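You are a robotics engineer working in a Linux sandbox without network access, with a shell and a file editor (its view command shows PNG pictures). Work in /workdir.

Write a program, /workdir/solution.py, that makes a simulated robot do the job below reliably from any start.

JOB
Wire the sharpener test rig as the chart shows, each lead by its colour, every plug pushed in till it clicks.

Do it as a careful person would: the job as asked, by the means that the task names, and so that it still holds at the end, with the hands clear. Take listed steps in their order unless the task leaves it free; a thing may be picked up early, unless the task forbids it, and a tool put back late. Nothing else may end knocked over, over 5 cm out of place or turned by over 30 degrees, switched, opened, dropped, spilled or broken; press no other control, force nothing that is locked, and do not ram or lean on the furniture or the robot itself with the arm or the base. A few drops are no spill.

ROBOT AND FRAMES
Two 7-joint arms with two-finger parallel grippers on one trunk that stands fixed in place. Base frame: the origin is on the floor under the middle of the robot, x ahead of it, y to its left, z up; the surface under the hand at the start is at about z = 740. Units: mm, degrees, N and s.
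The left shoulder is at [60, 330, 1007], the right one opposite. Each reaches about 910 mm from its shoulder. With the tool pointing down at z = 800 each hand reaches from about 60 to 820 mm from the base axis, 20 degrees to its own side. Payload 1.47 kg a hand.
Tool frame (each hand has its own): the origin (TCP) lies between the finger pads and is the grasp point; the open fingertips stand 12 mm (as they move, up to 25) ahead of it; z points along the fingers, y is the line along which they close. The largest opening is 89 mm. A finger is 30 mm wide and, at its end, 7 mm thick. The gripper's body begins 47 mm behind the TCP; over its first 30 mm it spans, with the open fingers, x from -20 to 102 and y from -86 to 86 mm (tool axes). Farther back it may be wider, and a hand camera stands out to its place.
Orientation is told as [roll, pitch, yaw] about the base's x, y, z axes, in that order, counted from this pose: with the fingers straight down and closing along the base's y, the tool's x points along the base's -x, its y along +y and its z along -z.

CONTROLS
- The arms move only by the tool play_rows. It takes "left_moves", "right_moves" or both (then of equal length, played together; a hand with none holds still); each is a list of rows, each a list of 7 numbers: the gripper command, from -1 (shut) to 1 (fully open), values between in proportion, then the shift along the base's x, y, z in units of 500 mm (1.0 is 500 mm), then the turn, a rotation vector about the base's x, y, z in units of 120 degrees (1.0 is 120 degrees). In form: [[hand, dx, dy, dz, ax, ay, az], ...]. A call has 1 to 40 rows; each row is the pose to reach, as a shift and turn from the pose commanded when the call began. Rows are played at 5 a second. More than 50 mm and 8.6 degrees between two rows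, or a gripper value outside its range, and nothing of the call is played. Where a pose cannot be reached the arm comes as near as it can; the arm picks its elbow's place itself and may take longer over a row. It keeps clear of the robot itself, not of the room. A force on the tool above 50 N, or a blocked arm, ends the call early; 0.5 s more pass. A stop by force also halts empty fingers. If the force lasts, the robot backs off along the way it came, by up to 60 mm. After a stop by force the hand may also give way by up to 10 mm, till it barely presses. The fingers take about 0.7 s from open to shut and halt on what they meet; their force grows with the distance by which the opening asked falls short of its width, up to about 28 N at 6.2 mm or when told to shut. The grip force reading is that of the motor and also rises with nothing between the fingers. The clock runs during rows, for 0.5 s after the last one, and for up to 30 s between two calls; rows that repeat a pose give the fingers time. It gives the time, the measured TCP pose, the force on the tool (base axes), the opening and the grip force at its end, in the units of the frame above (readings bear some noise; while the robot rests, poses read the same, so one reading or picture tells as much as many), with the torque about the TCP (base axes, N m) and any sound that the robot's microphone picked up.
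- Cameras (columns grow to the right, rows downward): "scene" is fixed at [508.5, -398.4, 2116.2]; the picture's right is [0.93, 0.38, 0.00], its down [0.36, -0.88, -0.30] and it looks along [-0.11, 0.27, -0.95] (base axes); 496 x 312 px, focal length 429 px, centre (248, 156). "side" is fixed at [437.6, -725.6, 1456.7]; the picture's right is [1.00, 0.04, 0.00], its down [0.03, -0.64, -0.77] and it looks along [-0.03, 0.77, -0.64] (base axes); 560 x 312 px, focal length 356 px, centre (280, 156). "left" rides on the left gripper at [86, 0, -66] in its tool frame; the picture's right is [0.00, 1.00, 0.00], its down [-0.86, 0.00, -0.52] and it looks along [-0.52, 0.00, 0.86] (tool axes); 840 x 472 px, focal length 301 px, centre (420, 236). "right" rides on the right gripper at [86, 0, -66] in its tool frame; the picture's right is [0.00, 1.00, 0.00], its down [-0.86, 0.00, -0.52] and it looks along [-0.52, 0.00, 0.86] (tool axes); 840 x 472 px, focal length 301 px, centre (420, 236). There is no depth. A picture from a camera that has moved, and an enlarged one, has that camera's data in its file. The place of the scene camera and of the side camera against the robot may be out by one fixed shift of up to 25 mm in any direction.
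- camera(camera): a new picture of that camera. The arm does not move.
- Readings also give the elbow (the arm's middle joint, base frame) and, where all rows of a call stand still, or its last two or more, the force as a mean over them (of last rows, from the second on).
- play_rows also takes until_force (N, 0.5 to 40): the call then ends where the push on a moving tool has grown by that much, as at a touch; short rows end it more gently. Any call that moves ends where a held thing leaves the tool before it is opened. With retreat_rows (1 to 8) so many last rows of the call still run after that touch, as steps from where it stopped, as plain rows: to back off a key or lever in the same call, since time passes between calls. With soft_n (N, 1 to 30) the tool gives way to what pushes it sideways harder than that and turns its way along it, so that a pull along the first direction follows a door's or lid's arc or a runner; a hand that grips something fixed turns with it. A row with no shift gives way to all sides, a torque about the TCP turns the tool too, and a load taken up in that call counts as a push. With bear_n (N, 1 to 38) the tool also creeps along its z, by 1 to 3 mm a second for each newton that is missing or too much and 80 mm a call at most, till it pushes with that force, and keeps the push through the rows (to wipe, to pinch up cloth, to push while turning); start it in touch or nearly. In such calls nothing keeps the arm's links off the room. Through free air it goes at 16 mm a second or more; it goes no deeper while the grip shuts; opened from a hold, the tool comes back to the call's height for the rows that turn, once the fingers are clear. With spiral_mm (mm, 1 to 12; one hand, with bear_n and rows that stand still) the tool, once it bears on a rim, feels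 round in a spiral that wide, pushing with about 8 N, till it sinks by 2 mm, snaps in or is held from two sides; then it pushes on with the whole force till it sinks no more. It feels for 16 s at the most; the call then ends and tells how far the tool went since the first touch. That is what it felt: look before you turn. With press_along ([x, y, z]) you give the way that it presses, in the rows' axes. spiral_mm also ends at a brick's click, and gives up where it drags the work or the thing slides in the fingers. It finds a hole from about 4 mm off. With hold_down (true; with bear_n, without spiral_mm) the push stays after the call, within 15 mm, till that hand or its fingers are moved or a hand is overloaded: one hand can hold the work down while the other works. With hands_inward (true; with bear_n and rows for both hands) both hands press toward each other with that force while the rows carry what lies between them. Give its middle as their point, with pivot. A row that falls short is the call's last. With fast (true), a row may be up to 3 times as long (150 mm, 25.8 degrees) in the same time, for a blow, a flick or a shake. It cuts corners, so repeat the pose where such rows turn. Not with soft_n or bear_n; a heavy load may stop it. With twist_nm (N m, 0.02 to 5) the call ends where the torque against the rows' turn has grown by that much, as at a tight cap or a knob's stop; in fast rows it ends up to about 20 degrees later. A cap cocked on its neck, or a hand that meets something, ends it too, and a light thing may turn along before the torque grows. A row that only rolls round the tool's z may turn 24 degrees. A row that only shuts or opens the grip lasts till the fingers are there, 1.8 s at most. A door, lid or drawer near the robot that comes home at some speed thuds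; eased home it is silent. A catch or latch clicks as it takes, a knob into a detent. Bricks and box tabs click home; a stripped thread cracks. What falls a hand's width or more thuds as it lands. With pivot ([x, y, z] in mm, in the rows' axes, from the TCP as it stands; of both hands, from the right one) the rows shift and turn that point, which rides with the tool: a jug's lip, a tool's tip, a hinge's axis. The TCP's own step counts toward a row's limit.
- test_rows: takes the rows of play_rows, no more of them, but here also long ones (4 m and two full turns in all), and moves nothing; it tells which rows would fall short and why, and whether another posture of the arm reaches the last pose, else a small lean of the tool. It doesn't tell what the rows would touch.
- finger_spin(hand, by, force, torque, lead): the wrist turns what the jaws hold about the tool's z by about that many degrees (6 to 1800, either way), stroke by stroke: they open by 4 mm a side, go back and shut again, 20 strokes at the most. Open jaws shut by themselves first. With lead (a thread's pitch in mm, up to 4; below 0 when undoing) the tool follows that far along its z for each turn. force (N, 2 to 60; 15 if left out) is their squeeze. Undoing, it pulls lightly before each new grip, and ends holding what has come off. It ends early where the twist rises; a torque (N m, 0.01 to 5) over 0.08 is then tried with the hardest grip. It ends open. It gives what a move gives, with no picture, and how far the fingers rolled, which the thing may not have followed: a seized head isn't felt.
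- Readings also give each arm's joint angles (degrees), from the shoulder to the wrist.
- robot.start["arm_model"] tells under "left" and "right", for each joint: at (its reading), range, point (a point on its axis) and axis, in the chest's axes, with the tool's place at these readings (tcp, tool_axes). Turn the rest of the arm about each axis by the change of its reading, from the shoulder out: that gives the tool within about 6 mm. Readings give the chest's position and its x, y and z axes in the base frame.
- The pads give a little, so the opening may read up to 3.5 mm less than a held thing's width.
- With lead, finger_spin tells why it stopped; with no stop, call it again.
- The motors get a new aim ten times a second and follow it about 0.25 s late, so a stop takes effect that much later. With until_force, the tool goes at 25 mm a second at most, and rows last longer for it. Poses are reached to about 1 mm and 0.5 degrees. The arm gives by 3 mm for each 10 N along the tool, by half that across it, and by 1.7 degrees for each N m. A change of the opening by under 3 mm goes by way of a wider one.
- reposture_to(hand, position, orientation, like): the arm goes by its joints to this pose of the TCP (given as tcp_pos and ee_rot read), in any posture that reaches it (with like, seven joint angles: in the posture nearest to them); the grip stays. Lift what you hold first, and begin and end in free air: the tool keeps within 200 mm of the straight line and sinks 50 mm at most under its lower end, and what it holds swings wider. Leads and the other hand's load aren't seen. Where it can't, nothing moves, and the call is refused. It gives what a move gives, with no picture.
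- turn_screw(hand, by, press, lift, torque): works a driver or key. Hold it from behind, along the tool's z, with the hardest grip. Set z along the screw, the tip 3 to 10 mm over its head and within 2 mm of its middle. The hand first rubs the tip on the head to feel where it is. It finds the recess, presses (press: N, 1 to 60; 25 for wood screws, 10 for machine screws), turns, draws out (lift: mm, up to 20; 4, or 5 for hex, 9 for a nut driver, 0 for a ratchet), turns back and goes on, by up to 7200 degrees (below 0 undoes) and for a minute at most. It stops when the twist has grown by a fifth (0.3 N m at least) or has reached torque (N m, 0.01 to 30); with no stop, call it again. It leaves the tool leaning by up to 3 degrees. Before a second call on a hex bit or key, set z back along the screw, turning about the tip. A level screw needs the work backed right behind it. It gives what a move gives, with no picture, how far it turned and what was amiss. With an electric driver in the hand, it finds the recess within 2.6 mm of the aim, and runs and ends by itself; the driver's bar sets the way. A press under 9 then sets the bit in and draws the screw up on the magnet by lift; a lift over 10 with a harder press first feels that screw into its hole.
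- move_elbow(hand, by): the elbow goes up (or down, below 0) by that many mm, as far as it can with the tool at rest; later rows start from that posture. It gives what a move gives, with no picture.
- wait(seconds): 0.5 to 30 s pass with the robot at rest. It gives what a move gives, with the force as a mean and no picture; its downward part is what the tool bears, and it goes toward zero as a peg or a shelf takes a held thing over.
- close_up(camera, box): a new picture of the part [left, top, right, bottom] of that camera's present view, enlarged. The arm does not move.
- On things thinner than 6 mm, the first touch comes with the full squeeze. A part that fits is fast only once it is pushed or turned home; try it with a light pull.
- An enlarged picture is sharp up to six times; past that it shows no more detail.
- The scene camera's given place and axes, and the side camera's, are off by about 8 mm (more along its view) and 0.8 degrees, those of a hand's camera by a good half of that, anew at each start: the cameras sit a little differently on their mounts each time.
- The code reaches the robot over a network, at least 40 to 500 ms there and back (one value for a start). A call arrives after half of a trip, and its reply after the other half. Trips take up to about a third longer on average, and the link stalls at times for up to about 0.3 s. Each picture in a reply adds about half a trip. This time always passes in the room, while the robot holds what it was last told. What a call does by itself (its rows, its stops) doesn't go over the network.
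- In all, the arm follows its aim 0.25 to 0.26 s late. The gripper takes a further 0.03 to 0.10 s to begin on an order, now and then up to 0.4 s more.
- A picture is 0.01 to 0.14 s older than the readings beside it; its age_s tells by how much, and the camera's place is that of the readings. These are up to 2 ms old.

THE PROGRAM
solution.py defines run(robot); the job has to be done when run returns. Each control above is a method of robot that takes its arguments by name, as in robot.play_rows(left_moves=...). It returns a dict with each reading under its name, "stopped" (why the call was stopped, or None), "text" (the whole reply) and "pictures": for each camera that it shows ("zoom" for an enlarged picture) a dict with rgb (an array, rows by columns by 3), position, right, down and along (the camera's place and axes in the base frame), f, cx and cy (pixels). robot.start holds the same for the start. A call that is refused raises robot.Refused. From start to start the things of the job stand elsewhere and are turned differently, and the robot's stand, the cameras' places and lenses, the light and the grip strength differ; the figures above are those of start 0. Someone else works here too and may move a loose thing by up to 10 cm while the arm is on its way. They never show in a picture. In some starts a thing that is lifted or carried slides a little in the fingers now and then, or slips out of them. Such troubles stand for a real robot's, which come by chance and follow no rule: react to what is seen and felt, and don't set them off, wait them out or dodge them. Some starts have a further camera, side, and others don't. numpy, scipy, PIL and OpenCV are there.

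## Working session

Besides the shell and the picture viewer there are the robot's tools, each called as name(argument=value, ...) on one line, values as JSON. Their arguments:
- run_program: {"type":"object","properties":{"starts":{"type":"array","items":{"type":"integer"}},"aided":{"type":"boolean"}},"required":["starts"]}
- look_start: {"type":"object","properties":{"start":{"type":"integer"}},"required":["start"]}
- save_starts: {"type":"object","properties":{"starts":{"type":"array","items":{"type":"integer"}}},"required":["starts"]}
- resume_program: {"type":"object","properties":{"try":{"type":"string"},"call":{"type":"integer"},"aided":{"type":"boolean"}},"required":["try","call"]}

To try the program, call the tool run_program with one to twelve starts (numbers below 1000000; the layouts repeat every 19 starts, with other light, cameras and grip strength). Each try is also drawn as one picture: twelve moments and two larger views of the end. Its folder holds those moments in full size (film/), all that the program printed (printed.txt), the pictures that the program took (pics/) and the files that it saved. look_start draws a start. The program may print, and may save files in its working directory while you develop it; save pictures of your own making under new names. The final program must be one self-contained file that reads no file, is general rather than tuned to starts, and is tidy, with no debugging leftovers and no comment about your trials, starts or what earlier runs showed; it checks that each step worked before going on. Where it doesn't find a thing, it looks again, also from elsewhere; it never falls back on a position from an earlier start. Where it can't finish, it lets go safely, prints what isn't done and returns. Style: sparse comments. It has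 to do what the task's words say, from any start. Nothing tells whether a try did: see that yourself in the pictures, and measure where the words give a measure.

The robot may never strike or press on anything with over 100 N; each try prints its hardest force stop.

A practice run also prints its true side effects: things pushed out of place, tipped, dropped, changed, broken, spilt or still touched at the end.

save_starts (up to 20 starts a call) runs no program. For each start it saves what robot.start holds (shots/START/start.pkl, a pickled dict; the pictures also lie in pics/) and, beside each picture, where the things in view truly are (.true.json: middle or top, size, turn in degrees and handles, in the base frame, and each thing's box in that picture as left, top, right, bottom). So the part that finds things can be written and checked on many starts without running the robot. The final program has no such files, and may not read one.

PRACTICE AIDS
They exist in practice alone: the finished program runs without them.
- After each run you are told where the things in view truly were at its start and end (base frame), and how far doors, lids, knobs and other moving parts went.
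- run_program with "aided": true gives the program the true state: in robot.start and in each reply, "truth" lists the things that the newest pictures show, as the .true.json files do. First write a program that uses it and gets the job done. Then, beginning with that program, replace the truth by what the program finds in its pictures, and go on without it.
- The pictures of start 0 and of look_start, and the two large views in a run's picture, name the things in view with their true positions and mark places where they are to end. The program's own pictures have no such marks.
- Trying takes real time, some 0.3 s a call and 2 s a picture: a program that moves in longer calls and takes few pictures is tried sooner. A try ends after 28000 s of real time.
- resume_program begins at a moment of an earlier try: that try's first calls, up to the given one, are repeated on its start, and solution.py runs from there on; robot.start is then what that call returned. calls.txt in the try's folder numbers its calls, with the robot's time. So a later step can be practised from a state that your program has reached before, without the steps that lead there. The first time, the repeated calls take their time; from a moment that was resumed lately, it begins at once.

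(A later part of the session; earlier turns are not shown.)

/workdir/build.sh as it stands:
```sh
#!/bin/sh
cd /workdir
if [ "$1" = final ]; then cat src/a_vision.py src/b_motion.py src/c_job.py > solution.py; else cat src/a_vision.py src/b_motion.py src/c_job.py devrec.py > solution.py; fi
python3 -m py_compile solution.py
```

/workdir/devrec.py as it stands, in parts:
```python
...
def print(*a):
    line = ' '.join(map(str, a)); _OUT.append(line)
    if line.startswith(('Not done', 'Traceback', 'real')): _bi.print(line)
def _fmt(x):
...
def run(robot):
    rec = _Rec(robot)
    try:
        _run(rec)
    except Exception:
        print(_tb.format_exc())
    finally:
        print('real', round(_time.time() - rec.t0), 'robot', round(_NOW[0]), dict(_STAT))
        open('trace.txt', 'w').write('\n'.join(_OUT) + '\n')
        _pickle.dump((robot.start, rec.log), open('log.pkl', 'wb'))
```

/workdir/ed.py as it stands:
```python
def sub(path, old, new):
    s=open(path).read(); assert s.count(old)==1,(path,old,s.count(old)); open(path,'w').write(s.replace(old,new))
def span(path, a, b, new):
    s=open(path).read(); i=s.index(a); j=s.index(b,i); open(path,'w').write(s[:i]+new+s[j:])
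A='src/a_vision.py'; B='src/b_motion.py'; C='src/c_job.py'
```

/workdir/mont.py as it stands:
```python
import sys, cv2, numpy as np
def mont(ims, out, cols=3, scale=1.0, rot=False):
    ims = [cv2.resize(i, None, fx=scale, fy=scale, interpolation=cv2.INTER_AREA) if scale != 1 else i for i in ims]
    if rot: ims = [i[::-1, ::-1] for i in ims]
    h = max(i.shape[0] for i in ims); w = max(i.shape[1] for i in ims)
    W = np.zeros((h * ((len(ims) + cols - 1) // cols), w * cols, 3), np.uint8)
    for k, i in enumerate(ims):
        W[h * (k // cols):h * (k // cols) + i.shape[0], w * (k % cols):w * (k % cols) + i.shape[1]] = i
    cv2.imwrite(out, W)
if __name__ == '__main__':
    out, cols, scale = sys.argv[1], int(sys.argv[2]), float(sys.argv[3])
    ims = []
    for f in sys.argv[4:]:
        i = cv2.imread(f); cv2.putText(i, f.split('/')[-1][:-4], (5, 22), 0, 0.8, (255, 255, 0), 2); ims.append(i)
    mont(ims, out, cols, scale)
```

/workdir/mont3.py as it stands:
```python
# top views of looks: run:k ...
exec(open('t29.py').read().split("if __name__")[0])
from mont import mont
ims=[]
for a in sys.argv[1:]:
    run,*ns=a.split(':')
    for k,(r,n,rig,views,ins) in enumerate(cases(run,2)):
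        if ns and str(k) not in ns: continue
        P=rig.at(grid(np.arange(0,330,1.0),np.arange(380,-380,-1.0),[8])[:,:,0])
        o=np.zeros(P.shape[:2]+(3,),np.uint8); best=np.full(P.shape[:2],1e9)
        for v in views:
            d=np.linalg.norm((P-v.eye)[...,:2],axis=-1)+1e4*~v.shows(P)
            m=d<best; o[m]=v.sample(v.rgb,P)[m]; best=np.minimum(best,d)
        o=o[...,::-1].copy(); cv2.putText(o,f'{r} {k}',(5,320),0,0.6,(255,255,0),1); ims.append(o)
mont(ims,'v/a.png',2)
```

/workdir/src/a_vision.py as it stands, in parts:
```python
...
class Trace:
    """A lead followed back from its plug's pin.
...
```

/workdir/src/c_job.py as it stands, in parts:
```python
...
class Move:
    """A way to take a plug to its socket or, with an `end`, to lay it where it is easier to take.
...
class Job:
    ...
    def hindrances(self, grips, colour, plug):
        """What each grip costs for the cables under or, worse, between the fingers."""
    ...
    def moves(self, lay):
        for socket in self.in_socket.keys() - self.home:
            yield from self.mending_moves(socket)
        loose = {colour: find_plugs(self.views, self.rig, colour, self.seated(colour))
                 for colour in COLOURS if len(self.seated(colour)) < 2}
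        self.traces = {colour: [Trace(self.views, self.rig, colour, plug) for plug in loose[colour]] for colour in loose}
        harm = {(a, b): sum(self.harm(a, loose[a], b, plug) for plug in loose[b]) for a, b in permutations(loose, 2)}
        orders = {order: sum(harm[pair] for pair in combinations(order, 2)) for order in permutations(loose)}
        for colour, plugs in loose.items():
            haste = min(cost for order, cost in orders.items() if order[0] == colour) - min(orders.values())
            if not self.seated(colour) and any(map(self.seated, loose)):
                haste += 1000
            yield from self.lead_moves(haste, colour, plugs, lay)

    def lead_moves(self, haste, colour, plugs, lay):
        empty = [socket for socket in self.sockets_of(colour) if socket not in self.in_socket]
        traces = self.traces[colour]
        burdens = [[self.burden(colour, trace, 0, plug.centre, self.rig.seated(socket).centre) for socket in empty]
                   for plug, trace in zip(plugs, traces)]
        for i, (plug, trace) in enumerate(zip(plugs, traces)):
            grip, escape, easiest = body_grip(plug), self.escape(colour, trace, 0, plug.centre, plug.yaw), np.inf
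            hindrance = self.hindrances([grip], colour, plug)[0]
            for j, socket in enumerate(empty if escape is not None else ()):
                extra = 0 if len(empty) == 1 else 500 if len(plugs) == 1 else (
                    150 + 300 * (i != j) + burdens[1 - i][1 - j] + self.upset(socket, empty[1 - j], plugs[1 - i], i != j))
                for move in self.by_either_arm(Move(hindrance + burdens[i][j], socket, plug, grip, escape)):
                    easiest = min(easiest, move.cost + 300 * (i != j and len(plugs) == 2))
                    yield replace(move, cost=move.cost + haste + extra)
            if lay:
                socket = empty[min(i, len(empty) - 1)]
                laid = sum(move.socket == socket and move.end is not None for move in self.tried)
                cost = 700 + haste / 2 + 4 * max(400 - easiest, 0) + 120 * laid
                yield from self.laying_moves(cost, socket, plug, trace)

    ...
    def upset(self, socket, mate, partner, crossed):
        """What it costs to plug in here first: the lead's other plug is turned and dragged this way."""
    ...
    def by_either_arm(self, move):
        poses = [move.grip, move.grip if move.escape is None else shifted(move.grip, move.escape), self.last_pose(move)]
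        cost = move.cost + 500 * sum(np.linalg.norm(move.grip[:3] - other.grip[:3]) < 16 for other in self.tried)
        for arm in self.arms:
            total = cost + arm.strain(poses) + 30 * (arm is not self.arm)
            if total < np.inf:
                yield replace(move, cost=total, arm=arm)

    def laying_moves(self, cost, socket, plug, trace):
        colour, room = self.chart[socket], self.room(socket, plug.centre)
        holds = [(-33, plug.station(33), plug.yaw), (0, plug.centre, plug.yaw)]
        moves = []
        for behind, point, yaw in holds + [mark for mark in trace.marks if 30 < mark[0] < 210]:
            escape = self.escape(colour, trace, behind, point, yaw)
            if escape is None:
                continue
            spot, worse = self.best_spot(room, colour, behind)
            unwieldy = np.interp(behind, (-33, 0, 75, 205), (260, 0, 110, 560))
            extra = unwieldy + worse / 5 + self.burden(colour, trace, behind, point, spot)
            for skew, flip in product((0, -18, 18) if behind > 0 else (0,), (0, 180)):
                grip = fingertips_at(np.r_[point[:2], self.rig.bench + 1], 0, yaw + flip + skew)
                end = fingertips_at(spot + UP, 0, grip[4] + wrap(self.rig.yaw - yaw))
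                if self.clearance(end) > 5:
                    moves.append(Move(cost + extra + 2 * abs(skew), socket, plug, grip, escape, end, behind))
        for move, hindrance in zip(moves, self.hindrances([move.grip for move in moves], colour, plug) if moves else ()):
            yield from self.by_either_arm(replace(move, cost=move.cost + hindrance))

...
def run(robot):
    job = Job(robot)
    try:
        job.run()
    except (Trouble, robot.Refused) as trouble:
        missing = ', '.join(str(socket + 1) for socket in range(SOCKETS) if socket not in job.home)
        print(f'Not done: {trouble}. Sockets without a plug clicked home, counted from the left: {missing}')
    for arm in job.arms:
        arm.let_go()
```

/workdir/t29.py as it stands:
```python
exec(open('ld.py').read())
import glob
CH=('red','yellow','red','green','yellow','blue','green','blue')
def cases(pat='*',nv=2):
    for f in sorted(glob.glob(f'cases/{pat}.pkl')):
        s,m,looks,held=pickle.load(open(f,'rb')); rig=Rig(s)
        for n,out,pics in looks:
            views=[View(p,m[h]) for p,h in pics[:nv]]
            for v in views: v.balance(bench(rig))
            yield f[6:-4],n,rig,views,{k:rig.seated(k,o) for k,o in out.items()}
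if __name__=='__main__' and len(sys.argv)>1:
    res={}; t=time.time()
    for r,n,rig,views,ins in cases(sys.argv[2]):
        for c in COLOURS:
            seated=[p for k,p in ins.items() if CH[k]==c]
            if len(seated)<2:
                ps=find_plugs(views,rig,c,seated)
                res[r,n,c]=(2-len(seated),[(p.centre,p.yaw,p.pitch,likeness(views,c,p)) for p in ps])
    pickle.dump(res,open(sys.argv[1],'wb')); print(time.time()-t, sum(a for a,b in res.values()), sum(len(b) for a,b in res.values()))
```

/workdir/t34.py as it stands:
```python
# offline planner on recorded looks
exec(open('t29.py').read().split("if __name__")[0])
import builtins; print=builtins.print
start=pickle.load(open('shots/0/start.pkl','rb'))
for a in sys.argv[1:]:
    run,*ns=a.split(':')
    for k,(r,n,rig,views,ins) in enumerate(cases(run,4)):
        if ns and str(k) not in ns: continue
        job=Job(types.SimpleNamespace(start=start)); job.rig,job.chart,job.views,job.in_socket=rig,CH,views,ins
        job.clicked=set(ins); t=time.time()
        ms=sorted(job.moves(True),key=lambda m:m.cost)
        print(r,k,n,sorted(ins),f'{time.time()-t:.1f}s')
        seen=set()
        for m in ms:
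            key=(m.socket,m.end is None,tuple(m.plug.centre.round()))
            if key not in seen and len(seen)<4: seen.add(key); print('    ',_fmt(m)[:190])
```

```bash
cd /workdir; python3 - <<'E'
exec(open('ed.py').read())
sub(C, "        self.traces = {colour: [Trace(self.views, self.rig, colour, plug) for plug in loose[colour]] for colour in loose}\n",
"        self.traces = {colour: [Trace(self.views, self.rig, colour, plug) for plug in plugs]\n                       for colour, plugs in loose.items()}\n")
sub(C, '''                extra = 0 if len(empty) == 1 else 500 if len(plugs) == 1 else (
                    150 + 300 * (i != j) + burdens[1 - i][1 - j] + self.upset(socket, empty[1 - j], plugs[1 - i], i != j))
                for move in self.by_either_arm(Move(hindrance + burdens[i][j], socket, plug, grip, escape)):
                    easiest = min(easiest, move.cost + 300 * (i != j and len(plugs) == 2))
                    yield replace(move, cost=move.cost + haste + extra)
''', '''                crossed = len(plugs) == 2 and i != j
                if len(plugs) == 2:
                    later = 150 + burdens[1 - i][1 - j] + self.upset(socket, empty[1 - j], plugs[1 - i], crossed)
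                else:
                    later = 500 * (len(empty) - 1)
                cost = hindrance + burdens[i][j] + 300 * crossed
                for move in self.by_either_arm(Move(cost, socket, plug, grip, escape)):
                    easiest = min(easiest, move.cost)
                    yield replace(move, cost=move.cost + haste + later)
''')
sub(C, '''        for move, hindrance in zip(moves, self.hindrances([move.grip for move in moves], colour, plug) if moves else ()):
''', '''        hindrances = self.hindrances([move.grip for move in moves], colour, plug) if moves else ()
        for move, hindrance in zip(moves, hindrances):
''')
sub(C, '''    def lead_moves(self, haste, colour, plugs, lay):
''', '''    def lead_moves(self, haste, colour, plugs, lay):
        """The moves for one lead; `haste` is what it costs the other leads that this one goes next."""
''')
sub(C, "    except (Trouble, robot.Refused) as trouble:", "    except (Trouble, robot.Refused, ValueError, cv2.error) as trouble:")
sub('devrec.py', "    if line.startswith(('Not done'", "    open('trace.txt', 'a').write(line + '\\n')\n    if line.startswith(('Not done'")
sub('devrec.py', "        open('trace.txt', 'w').write('\\n'.join(_OUT) + '\\n')\n", "")
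E
./build.sh; awk 'length>120{print FILENAME": "FNR": "$0}' src/*.py; rm -f trace.txt; python3 t34.py 019_start61:2 019_start47:0; rm -f trace.txt
```

```text
019_start61 2 100 [1, 4] 9.3s
     Move(1189 right s6 <[ 385.  -249.7  748.4] y7 p0.7> )
     Move(1227 right s3 <[ 373.6 -140.2  748.6] y7 p-0.6> LAY b0 grip [ 373.6 -140.2  766.1    0.     7.2] end [381.8 -25.2 766.1   0.   -0. ])
     Move(1370 right s0 <[491.6 -56.7 747.8] y11 p0.7> LAY b45 grip [447.3 -64.6 766.1   0.    7.8] end [413.4 184.7 766.1   0.   -0. ] ESC[-73.6 -12.7  26.4])
     Move(1519 right s3 <[ 385.  -249.7  748.4] y7 p0.7> )
019_start47 0 35 [] 8.2s
     Move(278 right s7 <[ 423.8 -198.9  747.6] y-8 p0.7> )
     Move(425 right s5 <[442.3 -90.9 747.9] y-8 p0.9> )
     Move(527 right s5 <[ 423.8 -198.9  747.6] y-8 p0.7> )
     Move(578 right s7 <[442.3 -90.9 747.9] y-8 p0.9> )
```

run_program(starts=[99,118,104,123,95,114,109,111,103,108,105,101])

```text
start 99: the program ran to its end; ended at 826 s after 341 calls; force stops 0; side effects: none; picture: runs/024_start99/film.png
truly, at the start (base frame, mm): red lead middle [406.0, -129.0, 743.0]; red plug middle [501.0, -54.0, 747.0], turned -80.0 degrees; red plug middle [526.0, -161.0, 747.0], turned -78.0 degrees; yellow lead middle [301.0, 19.0, 743.0]; yellow plug middle [382.0, 111.0, 747.0], turned -68.0 degrees; yellow plug middle [423.0, 9.0, 747.0], turned -68.0 degrees; green lead middle [281.0, -208.0, 742.0]; green plug middle [384.0, -139.0, 747.0], turned -83.0 degrees; green plug middle [395.0, -248.0, 747.0], turned -83.0 degrees; blue lead middle [376.0, -167.0, 744.0]; blue plug middle [488.0, -117.0, 747.0], turned -91.0 degrees; blue plug middle [481.0, -226.0, 747.0], turned -92.0 degrees
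truly, at the end (base frame, mm): red lead middle [469.0, 155.0, 763.0]; red plug middle [570.0, 240.0, 785.0], turned -90.0 degrees; red plug middle [570.0, 80.0, 785.0], turned -90.0 degrees; yellow lead middle [478.0, 29.0, 765.0]; yellow plug middle [570.0, 140.0, 785.0], turned -90.0 degrees; yellow plug middle [570.0, -80.0, 785.0], turned -90.0 degrees; green lead middle [477.0, -133.0, 770.0]; green plug middle [570.0, -20.0, 785.0], turned -90.0 degrees; green plug middle [570.0, -245.0, 785.0], turned -90.0 degrees; blue lead middle [427.0, -332.0, 760.0]; blue plug middle [397.0, -254.0, 747.0], turned -163.0 degrees; blue plug middle [570.0, -360.0, 785.0], turned 90.0 degrees
Not done: no plug that is still loose can be seen and reached. Sockets without a plug clicked home, counted from the left: 6
real 1486 robot 825 {'approach': 10, 'snap': 7, 'approach!': 1}

start 118: the program ran to its end; ended at 805 s after 362 calls; force stops 0; side effects: none; picture: runs/024_start118/film.png
truly, at the start (base frame, mm): red lead middle [406.0, -129.0, 743.0]; red plug middle [501.0, -54.0, 747.0], turned -80.0 degrees; red plug middle [526.0, -161.0, 747.0], turned -78.0 degrees; yellow lead middle [301.0, 19.0, 743.0]; yellow plug middle [382.0, 111.0, 747.0], turned -68.0 degrees; yellow plug middle [423.0, 9.0, 747.0], turned -68.0 degrees; green lead middle [281.0, -208.0, 742.0]; green plug middle [384.0, -139.0, 747.0], turned -83.0 degrees; green plug middle [395.0, -248.0, 747.0], turned -83.0 degrees; blue lead middle [376.0, -167.0, 744.0]; blue plug middle [488.0, -117.0, 747.0], turned -91.0 degrees; blue plug middle [481.0, -226.0, 747.0], turned -92.0 degrees
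truly, at the end (base frame, mm): red lead middle [470.0, 151.0, 763.0]; red plug middle [570.0, 240.0, 785.0], turned -90.0 degrees; red plug middle [570.0, 80.0, 785.0], turned -90.0 degrees; yellow lead middle [477.0, 29.0, 766.0]; yellow plug middle [570.0, 140.0, 785.0], turned -90.0 degrees; yellow plug middle [570.0, -80.0, 785.0], turned -90.0 degrees; green lead middle [477.0, -133.0, 771.0]; green plug middle [570.0, -20.0, 785.0], turned -90.0 degrees; green plug middle [570.0, -245.0, 785.0], turned -90.0 degrees; blue lead middle [470.0, -272.0, 765.0]; blue plug middle [570.0, -185.0, 785.0], turned -90.0 degrees; blue plug middle [570.0, -360.0, 785.0], turned -90.0 degrees
real 1369 robot 804 {'approach': 10, 'snap': 8}

start 104: the program ran to its end; ended at 1345 s after 607 calls; force stops 0; side effects: none; picture: runs/024_start104/film.png
truly, at the start (base frame, mm): red lead middle [357.0, 56.0, 745.0]; red plug middle [479.0, 62.0, 747.0], turned -114.0 degrees; red plug middle [433.0, -41.0, 747.0], turned -114.0 degrees; yellow lead middle [360.0, 164.0, 744.0]; yellow plug middle [473.0, 218.0, 747.0], turned -91.0 degrees; yellow plug middle [464.0, 108.0, 747.0], turned -89.0 degrees; green lead middle [329.0, -240.0, 743.0]; green plug middle [414.0, -155.0, 747.0], turned -75.0 degrees; green plug middle [451.0, -264.0, 747.0], turned -74.0 degrees; blue lead middle [335.0, -130.0, 744.0]; blue plug middle [452.0, -93.0, 747.0], turned -99.0 degrees; blue plug middle [433.0, -201.0, 747.0], turned -99.0 degrees
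truly, at the end (base frame, mm): red lead middle [425.0, 170.0, 767.0]; red plug middle [520.0, 80.0, 785.0], turned -90.0 degrees; red plug middle [520.0, 240.0, 785.0], turned 90.0 degrees; yellow lead middle [426.0, 29.0, 777.0]; yellow plug middle [520.0, 140.0, 785.0], turned -90.0 degrees; yellow plug middle [520.0, -80.0, 785.0], turned -90.0 degrees; green lead middle [429.0, -135.0, 769.0]; green plug middle [520.0, -20.0, 785.0], turned -90.0 degrees; green plug middle [520.0, -245.0, 785.0], turned -90.0 degrees; blue lead middle [420.0, -274.0, 763.0]; blue plug middle [520.0, -185.0, 785.0], turned -90.0 degrees; blue plug middle [520.0, -360.0, 785.0], turned -90.0 degrees
real 2919 robot 1345 {'approach': 19, 'snap': 8, 'push_home!': 1, 'pull_out': 1, 'put_down': 1, 'plug_in!': 1, 'thud': 1}

start 123: the program ran to its end; ended at 1057 s after 466 calls; force stops 0; side effects: none; picture: runs/024_start123/film.png
truly, at the start (base frame, mm): red lead middle [357.0, 56.0, 745.0]; red plug middle [479.0, 62.0, 747.0], turned -114.0 degrees; red plug middle [433.0, -41.0, 747.0], turned -114.0 degrees; yellow lead middle [360.0, 164.0, 744.0]; yellow plug middle [473.0, 218.0, 747.0], turned -91.0 degrees; yellow plug middle [464.0, 108.0, 747.0], turned -89.0 degrees; green lead middle [329.0, -240.0, 743.0]; green plug middle [414.0, -155.0, 747.0], turned -75.0 degrees; green plug middle [451.0, -264.0, 747.0], turned -74.0 degrees; blue lead middle [335.0, -130.0, 744.0]; blue plug middle [452.0, -93.0, 747.0], turned -99.0 degrees; blue plug middle [433.0, -201.0, 747.0], turned -99.0 degrees
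truly, at the end (base frame, mm): red lead middle [451.0, 192.0, 774.0]; red plug middle [520.0, 80.0, 785.0], turned -91.0 degrees; red plug middle [520.0, 240.0, 785.0], turned -90.0 degrees; yellow lead middle [489.0, -1.0, 810.0]; yellow plug middle [520.0, -80.0, 785.0], turned -89.0 degrees; yellow plug middle [520.0, 140.0, 785.0], turned 91.0 degrees; green lead middle [428.0, -134.0, 771.0]; green plug middle [520.0, -20.0, 785.0], turned -90.0 degrees; green plug middle [520.0, -245.0, 785.0], turned -90.0 degrees; blue lead middle [419.0, -273.0, 765.0]; blue plug middle [520.0, -185.0, 785.0], turned -90.0 degrees; blue plug middle [520.0, -360.0, 785.0], turned -90.0 degrees
real 2074 robot 1056 {'approach': 14, 'snap': 8}

start 95: the program ran to its end; ended at 840 s after 388 calls; force stops 0; side effects: none; picture: runs/024_start95/film.png
truly, at the start (base frame, mm): red lead middle [366.0, -48.0, 743.0]; red plug middle [464.0, 25.0, 747.0], turned -80.0 degrees; red plug middle [484.0, -83.0, 747.0], turned -80.0 degrees; yellow lead middle [331.0, 145.0, 743.0]; yellow plug middle [386.0, 254.0, 747.0], turned -54.0 degrees; yellow plug middle [451.0, 165.0, 747.0], turned -54.0 degrees; green lead middle [311.0, -200.0, 744.0]; green plug middle [435.0, -206.0, 747.0], turned -115.0 degrees; green plug middle [380.0, -299.0, 747.0], turned -120.0 degrees; blue lead middle [317.0, -124.0, 746.0]; blue plug middle [399.0, -34.0, 747.0], turned -68.0 degrees; blue plug middle [439.0, -136.0, 747.0], turned -70.0 degrees
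truly, at the end (base frame, mm): red lead middle [419.0, 205.0, 767.0]; red plug middle [520.0, 130.0, 785.0], turned 90.0 degrees; red plug middle [520.0, 290.0, 785.0], turned -90.0 degrees; yellow lead middle [427.0, 80.0, 766.0]; yellow plug middle [520.0, 190.0, 785.0], turned -90.0 degrees; yellow plug middle [520.0, -30.0, 785.0], turned -90.0 degrees; green lead middle [449.0, -90.0, 782.0]; green plug middle [520.0, -195.0, 785.0], turned -90.0 degrees; green plug middle [520.0, 30.0, 785.0], turned -90.0 degrees; blue lead middle [426.0, -201.0, 776.0]; blue plug middle [520.0, -135.0, 785.0], turned -90.0 degrees; blue plug middle [520.0, -310.0, 785.0], turned -90.0 degrees
real 1560 robot 840 {'approach': 11, 'snap': 8, 'enter!': 1, 'put_down': 1, 'plug_in!': 1}

start 114: the program ran to its end; ended at 728 s after 372 calls; force stops 0; side effects: none; picture: runs/024_start114/film.png
truly, at the start (base frame, mm): red lead middle [366.0, -48.0, 743.0]; red plug middle [464.0, 25.0, 747.0], turned -80.0 degrees; red plug middle [484.0, -83.0, 747.0], turned -80.0 degrees; yellow lead middle [331.0, 145.0, 743.0]; yellow plug middle [386.0, 254.0, 747.0], turned -54.0 degrees; yellow plug middle [451.0, 165.0, 747.0], turned -54.0 degrees; green lead middle [311.0, -200.0, 744.0]; green plug middle [435.0, -206.0, 747.0], turned -115.0 degrees; green plug middle [380.0, -299.0, 747.0], turned -120.0 degrees; blue lead middle [317.0, -124.0, 746.0]; blue plug middle [399.0, -34.0, 747.0], turned -68.0 degrees; blue plug middle [439.0, -136.0, 747.0], turned -70.0 degrees
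truly, at the end (base frame, mm): red lead middle [439.0, 227.0, 769.0]; red plug middle [520.0, 130.0, 785.0], turned -90.0 degrees; red plug middle [520.0, 290.0, 785.0], turned -90.0 degrees; yellow lead middle [426.0, 80.0, 772.0]; yellow plug middle [520.0, 190.0, 785.0], turned -90.0 degrees; yellow plug middle [520.0, -30.0, 785.0], turned -90.0 degrees; green lead middle [328.0, 13.0, 763.0]; green plug middle [520.0, 30.0, 785.0], turned 31.0 degrees; green plug middle [185.0, -7.0, 666.0], turned -174.0 degrees; blue lead middle [419.0, -222.0, 765.0]; blue plug middle [520.0, -135.0, 785.0], turned -90.0 degrees; blue plug middle [520.0, -310.0, 785.0], turned -91.0 degrees
Not done: no plug that is still loose can be seen and reached. Sockets without a plug clicked home, counted from the left: 7
real 1336 robot 728 {'approach': 10, 'snap': 7, 'take_hold!': 1}

start 109: the program ran to its end; ended at 608 s after 321 calls; force stops 0; side effects: none; picture: runs/024_start109/film.png
truly, at the start (base frame, mm): red lead middle [353.0, 111.0, 743.0]; red plug middle [475.0, 120.0, 747.0], turned -113.0 degrees; red plug middle [433.0, 18.0, 747.0], turned -113.0 degrees; yellow lead middle [340.0, 240.0, 743.0]; yellow plug middle [435.0, 316.0, 747.0], turned -78.0 degrees; yellow plug middle [458.0, 209.0, 747.0], turned -78.0 degrees; green lead middle [225.0, -186.0, 742.0]; green plug middle [330.0, -124.0, 747.0], turned -86.0 degrees; green plug middle [338.0, -232.0, 747.0], turned -86.0 degrees; blue lead middle [353.0, -40.0, 743.0]; blue plug middle [475.0, -42.0, 747.0], turned -118.0 degrees; blue plug middle [424.0, -139.0, 747.0], turned -118.0 degrees
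truly, at the end (base frame, mm): red lead middle [417.0, 210.0, 766.0]; red plug middle [520.0, 290.0, 785.0], turned -90.0 degrees; red plug middle [520.0, 130.0, 785.0], turned -90.0 degrees; yellow lead middle [433.0, 76.0, 769.0]; yellow plug middle [520.0, -30.0, 785.0], turned -90.0 degrees; yellow plug middle [520.0, 190.0, 785.0], turned -90.0 degrees; green lead middle [428.0, -82.0, 770.0]; green plug middle [520.0, 30.0, 785.0], turned -90.0 degrees; green plug middle [520.0, -195.0, 785.0], turned -90.0 degrees; blue lead middle [420.0, -223.0, 765.0]; blue plug middle [520.0, -135.0, 785.0], turned -90.0 degrees; blue plug middle [520.0, -310.0, 785.0], turned -90.0 degrees
real 1082 robot 607 {'approach': 9, 'snap': 8, 'push_home!': 1, 'pull_out': 2, 'plug_in!': 1, 'pop': 1}

start 111: the program ran to its end; ended at 876 s after 397 calls; force stops 0; side effects: none; picture: runs/024_start111/film.png
truly, at the start (base frame, mm): red lead middle [515.0, 199.0, 743.0]; red plug middle [616.0, 269.0, 747.0], turned -82.0 degrees; red plug middle [631.0, 160.0, 747.0], turned -82.0 degrees; yellow lead middle [515.0, 233.0, 744.0]; yellow plug middle [604.0, 315.0, 747.0], turned -73.0 degrees; yellow plug middle [637.0, 210.0, 747.0], turned -73.0 degrees; green lead middle [437.0, -121.0, 743.0]; green plug middle [553.0, -83.0, 747.0], turned -98.0 degrees; green plug middle [538.0, -191.0, 747.0], turned -98.0 degrees; blue lead middle [434.0, 101.0, 743.0]; blue plug middle [533.0, 172.0, 747.0], turned -81.0 degrees; blue plug middle [550.0, 64.0, 747.0], turned -81.0 degrees
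truly, at the end (base frame, mm): red lead middle [568.0, 360.0, 765.0]; red plug middle [670.0, 440.0, 785.0], turned -90.0 degrees; red plug middle [670.0, 280.0, 785.0], turned -90.0 degrees; yellow lead middle [578.0, 230.0, 765.0]; yellow plug middle [670.0, 340.0, 785.0], turned -90.0 degrees; yellow plug middle [670.0, 120.0, 785.0], turned -90.0 degrees; green lead middle [578.0, 66.0, 770.0]; green plug middle [670.0, 180.0, 785.0], turned -90.0 degrees; green plug middle [670.0, -45.0, 785.0], turned -90.0 degrees; blue lead middle [571.0, -73.0, 762.0]; blue plug middle [670.0, 15.0, 785.0], turned -90.0 degrees; blue plug middle [670.0, -160.0, 785.0], turned -90.0 degrees
real 1521 robot 876 {'approach': 12, 'snap': 8}

start 103: the program ran to its end; ended at 683 s after 347 calls; force stops 0; side effects: none; picture: runs/024_start103/film.png
truly, at the start (base frame, mm): red lead middle [469.0, 136.0, 743.0]; red plug middle [591.0, 153.0, 747.0], turned -109.0 degrees; red plug middle [556.0, 49.0, 747.0], turned -109.0 degrees; yellow lead middle [402.0, 290.0, 743.0]; yellow plug middle [507.0, 353.0, 747.0], turned -86.0 degrees; yellow plug middle [515.0, 243.0, 747.0], turned -86.0 degrees; green lead middle [367.0, -246.0, 743.0]; green plug middle [455.0, -162.0, 747.0], turned -73.0 degrees; green plug middle [487.0, -267.0, 747.0], turned -73.0 degrees; blue lead middle [398.0, -100.0, 743.0]; blue plug middle [470.0, -1.0, 747.0], turned -63.0 degrees; blue plug middle [520.0, -99.0, 747.0], turned -63.0 degrees
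truly, at the end (base frame, mm): red lead middle [517.0, 260.0, 766.0]; red plug middle [620.0, 340.0, 785.0], turned -90.0 degrees; red plug middle [620.0, 180.0, 785.0], turned -89.0 degrees; yellow lead middle [527.0, 129.0, 767.0]; yellow plug middle [620.0, 240.0, 785.0], turned -90.0 degrees; yellow plug middle [620.0, 20.0, 785.0], turned -90.0 degrees; green lead middle [527.0, -32.0, 771.0]; green plug middle [620.0, 80.0, 785.0], turned -90.0 degrees; green plug middle [620.0, -145.0, 785.0], turned -90.0 degrees; blue lead middle [519.0, -173.0, 765.0]; blue plug middle [620.0, -85.0, 785.0], turned -90.0 degrees; blue plug middle [620.0, -260.0, 785.0], turned -90.0 degrees
real 1193 robot 683 {'approach': 10, 'snap': 8}

start 108: the program ran to its end; ended at 714 s after 301 calls; force stops 0; side effects: none; picture: runs/024_start108/film.png
truly, at the start (base frame, mm): red lead middle [486.0, 98.0, 743.0]; red plug middle [608.0, 100.0, 747.0], turned -116.0 degrees; red plug middle [560.0, 1.0, 747.0], turned -116.0 degrees; yellow lead middle [479.0, 319.0, 743.0]; yellow plug middle [601.0, 317.0, 747.0], turned -118.0 degrees; yellow plug middle [550.0, 220.0, 747.0], turned -117.0 degrees; green lead middle [416.0, -303.0, 743.0]; green plug middle [512.0, -228.0, 747.0], turned -79.0 degrees; green plug middle [534.0, -336.0, 747.0], turned -78.0 degrees; blue lead middle [527.0, -81.0, 743.0]; blue plug middle [648.0, -70.0, 747.0], turned -111.0 degrees; blue plug middle [609.0, -172.0, 747.0], turned -111.0 degrees
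truly, at the end (base frame, mm): red lead middle [600.0, 239.0, 769.0]; red plug middle [670.0, 130.0, 785.0], turned -90.0 degrees; red plug middle [670.0, 290.0, 785.0], turned -90.0 degrees; yellow lead middle [577.0, 79.0, 768.0]; yellow plug middle [670.0, 190.0, 785.0], turned -90.0 degrees; yellow plug middle [670.0, -30.0, 785.0], turned -90.0 degrees; green lead middle [577.0, -82.0, 772.0]; green plug middle [670.0, 30.0, 785.0], turned -90.0 degrees; green plug middle [670.0, -195.0, 785.0], turned -90.0 degrees; blue lead middle [570.0, -223.0, 765.0]; blue plug middle [670.0, -135.0, 785.0], turned -90.0 degrees; blue plug middle [670.0, -310.0, 785.0], turned -90.0 degrees
real 1138 robot 713 {'approach': 9, 'snap': 8}

start 105: the program ran to its end; ended at 599 s after 329 calls; force stops 0; side effects: none; picture: runs/024_start105/film.png
truly, at the start (base frame, mm): red lead middle [410.0, 55.0, 743.0]; red plug middle [520.0, 110.0, 747.0], turned -90.0 degrees; red plug middle [520.0, 0.0, 747.0], turned -90.0 degrees; yellow lead middle [353.0, 126.0, 744.0]; yellow plug middle [466.0, 169.0, 747.0], turned -96.0 degrees; yellow plug middle [456.0, 61.0, 747.0], turned -97.0 degrees; green lead middle [287.0, -294.0, 742.0]; green plug middle [356.0, -193.0, 747.0], turned -61.0 degrees; green plug middle [409.0, -289.0, 747.0], turned -61.0 degrees; blue lead middle [376.0, -84.0, 743.0]; blue plug middle [495.0, -56.0, 747.0], turned -104.0 degrees; blue plug middle [469.0, -163.0, 747.0], turned -104.0 degrees
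truly, at the end (base frame, mm): red lead middle [467.0, 210.0, 766.0]; red plug middle [570.0, 290.0, 785.0], turned -90.0 degrees; red plug middle [570.0, 130.0, 785.0], turned -90.0 degrees; yellow lead middle [477.0, 79.0, 767.0]; yellow plug middle [570.0, 190.0, 785.0], turned -90.0 degrees; yellow plug middle [570.0, -30.0, 785.0], turned -90.0 degrees; green lead middle [477.0, -82.0, 772.0]; green plug middle [570.0, 30.0, 785.0], turned -90.0 degrees; green plug middle [570.0, -195.0, 785.0], turned -90.0 degrees; blue lead middle [469.0, -223.0, 765.0]; blue plug middle [570.0, -135.0, 785.0], turned -90.0 degrees; blue plug middle [570.0, -310.0, 785.0], turned -90.0 degrees
real 1101 robot 599 {'approach': 9, 'snap': 8}

start 101: the program ran to its end; ended at 787 s after 384 calls; force stops 0; side effects: none; picture: runs/024_start101/film.png
truly, at the start (base frame, mm): red lead middle [420.0, 46.0, 743.0]; red plug middle [540.0, 68.0, 747.0], turned -106.0 degrees; red plug middle [512.0, -27.0, 747.0], turned -98.0 degrees; yellow lead middle [489.0, 182.0, 743.0]; yellow plug middle [583.0, 261.0, 747.0], turned -77.0 degrees; yellow plug middle [608.0, 154.0, 747.0], turned -77.0 degrees; green lead middle [511.0, -100.0, 744.0]; green plug middle [625.0, -52.0, 747.0], turned -93.0 degrees; green plug middle [616.0, -162.0, 747.0], turned -94.0 degrees; blue lead middle [509.0, -46.0, 743.0]; blue plug middle [621.0, 3.0, 747.0], turned -93.0 degrees; blue plug middle [615.0, -107.0, 747.0], turned -93.0 degrees
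truly, at the end (base frame, mm): red lead middle [613.0, 295.0, 771.0]; red plug middle [670.0, 180.0, 785.0], turned -90.0 degrees; red plug middle [670.0, 340.0, 785.0], turned -91.0 degrees; yellow lead middle [576.0, 131.0, 771.0]; yellow plug middle [670.0, 240.0, 785.0], turned -90.0 degrees; yellow plug middle [670.0, 20.0, 785.0], turned -90.0 degrees; green lead middle [577.0, -33.0, 770.0]; green plug middle [670.0, 80.0, 785.0], turned -90.0 degrees; green plug middle [670.0, -145.0, 785.0], turned -90.0 degrees; blue lead middle [571.0, -173.0, 762.0]; blue plug middle [670.0, -85.0, 785.0], turned -90.0 degrees; blue plug middle [670.0, -260.0, 785.0], turned -90.0 degrees
real 1391 robot 786 {'approach': 11, 'snap': 8, 'push_home!': 1, 'pull_out': 1, 'plug_in!': 1}
```

```bash
cd /workdir; python3 summ.py runs/024_start{99,118,114,95,104,123,109,101} | grep -v survey | cut -c1-150; python3 mkcases.py $(ls runs | grep '^024_'); rm -f trace.txt; tail -22 runs/024_start99/trace.txt | cut -c1-200; python3 mont3.py 024_start99:2:4:5:6:7:8:9:10
```

```text
== runs/024_start99
63s #37 r s4 c350 (414,5,747) y22  OK
132s #67 l s1 c208 (381,104,748) y73  OK
218s #101 r s6 c1191 (385,-249,748) y8  OK
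302s #137 l s3 c986 (387,-143,748) y50  OK
394s #173 r s7 c990 (472,-226,748) y-2 LAY b35
469s #198 l s0 c1095 (492,-56,747) y11 LAY b55
530s #216 l s0 c497 (458,175,747) y-10  OK
618s #251 r s2 c824 (438,-66,749) y-79  OK
700s #289 l s5 c795 (521,108,787) y58 LAY b65
756s #308 r s7 c341 (432,-215,748) y-75  OK REFUSED reposture_to {'hand': 'left', 'position': [380.45029385715526, -235.53216783030086, 1000.0], REFUS
825s #341 l s5 c120 (400,-264,749) y105  NOAPPROACH Not done: no plug that is still loose can be seen and reached. Sockets without a plug clicked home
== runs/024_start118
58s #37 r s4 c350 (414,5,746) y22  OK
124s #67 l s1 c213 (380,103,747) y73  OK
211s #105 r s6 c1197 (385,-250,746) y7  OK
298s #146 l s3 c995 (388,-143,746) y43  OK
393s #181 r s7 c989 (471,-226,746) y-2 LAY b35
465s #206 l s5 c786 (479,-124,747) y30  OK
546s #241 r s7 c745 (462,-306,747) y-22  OK
624s #278 l s0 c795 (492,-56,746) y11 LAY b65
682s #297 r s0 c329 (437,148,747) y-62  OK
740s #328 r s2 c371 (430,-16,748) y-69  OK
== runs/024_start114
50s #37 r s4 c193 (443,159,747) y35  OK
113s #70 l s1 c51 (377,209,747) y73  OK
187s #105 r s7 c290 (429,-140,748) y20  OK
247s #136 l s5 c49 (393,-64,748) y72  OK
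316s #172 r s2 c516 (454,24,747) y11  OK
387s #211 l s0 c801 (472,-74,748) y-34 LAY b35
436s #229 l s0 c44 (400,250,747) y59  OK
511s #270 r s6 c999 (371,-391,744) y-105 LAY b-33 take_hold#276!
559s #293 l s6 c1377 (371,-390,745) y-107 LAY b195
640s #325 l s3 c530 (260,-180,748) y-21  OK Not done: no plug that is still loose can be seen and reached. Sockets without a plug clicked home, 
== runs/024_start95
55s #37 r s4 c195 (443,159,747) y36  OK
119s #66 l s1 c52 (377,209,746) y73  OK
199s #101 r s7 c290 (429,-140,746) y20  OK
289s #143 l s5 c781 (386,-81,747) y64 LAY b55
331s #161 l s5 c192 (371,-144,746) y49  OK
414s #202 l s0 c540 (473,-84,746) y10  OK
480s #231 r s2 c46 (459,56,746) y-43  OK
579s #280 r s3 c590 (356,-349,749) y-108  pitch-12 enter#293! put_down#295! plug_in#295!
654s #305 r s3 c159 (406,-65,747) y0  OK
724s #341 l s6 c921 (374,-171,748) y-135 LAY b105
788s #362 r s6 c39 (382,-3,746) y-75  OK
== runs/024_start104
49s #37 r s7 c279 (423,-200,748) y-10  OK
108s #66 l s5 c220 (435,-116,749) y53  OK
192s #108 l s3 c907 (413,-170,747) y19  OK
266s #144 r s6 c1168 (437,-244,747) y-50 LAY b75
340s #170 r s6 c757 (410,-157,748) y-20  OK
420s #211 l s2 c919 (424,-37,748) y-23 LAY b35
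485s #236 r s4 c1166 (454,108,748) y0 LAY b155
566s #261 l s1 c814 (320,129,747) y40 LAY b35
628s #286 r s4 c999 (416,9,750) y20 LAY b95
700s #312 r s4 c1184 (410,43,750) y-3 LAY b105
776s #337 l s0 c1256 (424,59,749) y-17 LAY b155
837s #356 r s0 c335 (327,76,748) y-126  push_home#378! put_down#388! plug_in#388!
937s #405 l s2 c979 (400,296,747) y20  OK
1020s #444 l s0 c954 (452,209,748) y94 LAY b0 #454thud
1079s #469 r s4 c1150 (392,55,747) y-8  OK
1147s #505 l s1 c959 (372,176,747) y74 LAY b0
1188s #523 l s1 c0 (402,46,747) y35  OK
1251s #557 r s0 c1048 (473,234,748) y73 LAY b55
1294s #576 l s0 c83 (365,278,748) y98  OK
== runs/024_start123
52s #37 r s7 c278 (424,-199,747) y-9  OK
112s #66 l s5 c138 (431,-114,749) y47  OK
200s #108 l s3 c907 (407,-160,748) y23  OK
278s #144 r s6 c1167 (437,-241,748) y-49 LAY b75
352s #170 r s6 c757 (413,-152,748) y-20  pitch6 OK
421s #205 l s2 c942 (424,-36,748) y-23 LAY b35
484s #230 r s4 c1167 (454,109,748) y0 LAY b165
566s #255 l s4 c1129 (402,70,748) y43 LAY b125
643s #280 r s0 c1141 (451,39,748) y2 LAY b145
728s #306 r s2 c876 (438,96,748) y-39  OK
803s #343 r s0 c1177 (350,-10,748) y-47 LAY b-33
874s #368 l s0 c1043 (398,160,749) y47  OK
950s #408 r s1 c173 (482,146,749) y-7  pitch-6 OK
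1003s #438 l s4 c30 (251,41,748) y176  OK
== runs/024_start109
58s #37 r s7 c221 (414,-134,748) y-28  OK
119s #65 l s5 c153 (447,-87,747) y49  OK
172s #95 l s0 c213 (467,124,747) y-23  push_home#115! pull_out#117! plug_in#117!
232s #127 l s0 c45 (510,290,785) y0  #142pop OK
296s #167 r s2 c64 (417,55,748) y-59  OK
349s #196 r s3 c206 (320,-123,747) y4  OK
407s #224 r s6 c39 (338,-204,747) y-86  OK
477s #259 l s1 c621 (448,208,747) y12  OK
548s #295 l s4 c36 (427,316,747) y19  OK
== runs/024_start101
57s #37 r s6 c403 (606,-161,747) y-4  OK
119s #72 l s3 c249 (615,-49,747) y-3  OK
212s #112 l s2 c594 (531,71,747) y-16  OK REFUSED reposture_to {'hand': 'right', 'position': [551.0418693435197, 30.13094586421139, 1059.58680
293s #148 l s0 c730 (510,-20,747) y-67 LAY b0
352s #166 l s0 c286 (557,307,747) y33  push_home#196! pull_out#198! plug_in#198!
420s #208 l s0 c63 (654,340,786) y0 REPUSH OK
483s #238 r s7 c810 (605,-106,748) y-3 LAY b75
540s #257 l s1 c260 (574,256,746) y13  OK
594s #285 l s4 c46 (601,148,748) y5  OK
670s #320 r s7 c690 (562,-210,747) y2  OK
739s #358 l s5 c557 (572,-30,747) y56  OK
       Move(522 right s5 <[394.8 -54.8 748.2] y60 p-2.0> )
       Move(561 right s5 <[ 432.4 -215.4  747.5] y-75 p4.4> )
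756s #308 approach [Move(341 right s7 <[ 432.4 -215.4  747.5] y-75 p4.4> )] -> True | at [ 429.4 -205.1 1000.1   13.8  -75.1] w 19.5 F [ 0.  -0.5  0. ]
760s #311 aim  -> True | at [ 431.2 -207.6  853.1   14.   -74.7] w 19.5 F [0.1 0.6 0.4]
        #313 play_rows {'stopped': 'stopped in row 5 (right hand): the force on the tool changed by as much as was asked; the commanded pose now l'}
766s #314 take_hold  -> True | at [ 429.  -205.   768.    14.   -75.4] w 13.9 F [ 0.   0.3 -0.3]
778s #315 carry  -> True | at [ 506.9 -359.7  809.3   14.    -0. ] w 13.9 F [-0.8 -0.1 -1.4]
780s #317 held_plug  -> <[ 519.3 -359.4  787.4] y0 p0.2> | at [ 506.8 -359.9  809.3   13.9   -0. ] w 13.9 F [0.3 0.  0.7]
        #318 play_rows {'stopped': 'stopped in row 10 (right hand): the force on the tool changed by as much as was asked; the commanded pose now '}
787s #321 held_plug  -> <[ 517.  -359.4  785.1] y0 p1.6> | at [ 505.3 -360.   806.8   13.7   -0.1] w 13.9 F [ 0.2 -0.3 -0.5]
791s #322 enter  -> [ 547.8 -360.7  804.3   15.    -0. ] | at [ 528.5 -360.2  805.    14.4    0.2] w 13.9 F [-1.   1.9 -2.3]
        #327 play_rows {'heard': 'snap'}
801s #330 push_home  -> True | at [ 549.2 -360.2  807.1   14.7    0. ] w 13.9 F [-0.7  2.5 -2.7]
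801s #330 plug_in  -> True | at [ 549.2 -360.2  807.1   14.7    0. ] w 13.9 F [-0.7  2.5 -2.7]
     found blue [<[ 399.5 -263.9  748.9] y105 p-2.4>] [0.96] [[]]
--- 819s #338 home [0, 1, 2, 3, 4, 6, 7] out {0: -0.1, 1: -0.2, 2: -0.1, 3: 0.4, 4: 1.3, 6: 0.7, 7: 0.6} 2 views
       Move(120 left s5 <[ 399.5 -263.9  748.9] y105 p-2.4> )
REFUSED reposture_to {'hand': 'left', 'position': [380.45029385715526, -235.53216783030086, 1000.0], 'like': [60.482276952488185, 10.0, 0.0, 120.0, 0.0, 60.0, -14.537931670447563], 'orientation': [0.0
REFUSED reposture_to {'hand': 'left', 'position': [380.45029385715526, -235.53216783030086, 1000.0], 'like': [150.48227695248818, -45.0, -75.0, 120.0, -45.0, 85.0, 25.462068329552437], 'orientation': 
825s #341 approach [Move(120 left s5 <[ 399.5 -263.9  748.9] y105 p-2.4> )] -> False | at [ 299.9  560.3 1120.1   -0.1   90.1] w 19.7 F [-0.4  0.1  0.4]
Not done: no plug that is still loose can be seen and reached. Sockets without a plug clicked home, counted from the left: 6
real 1486 robot 825 {'approach': 10, 'snap': 7, 'approach!': 1}
```

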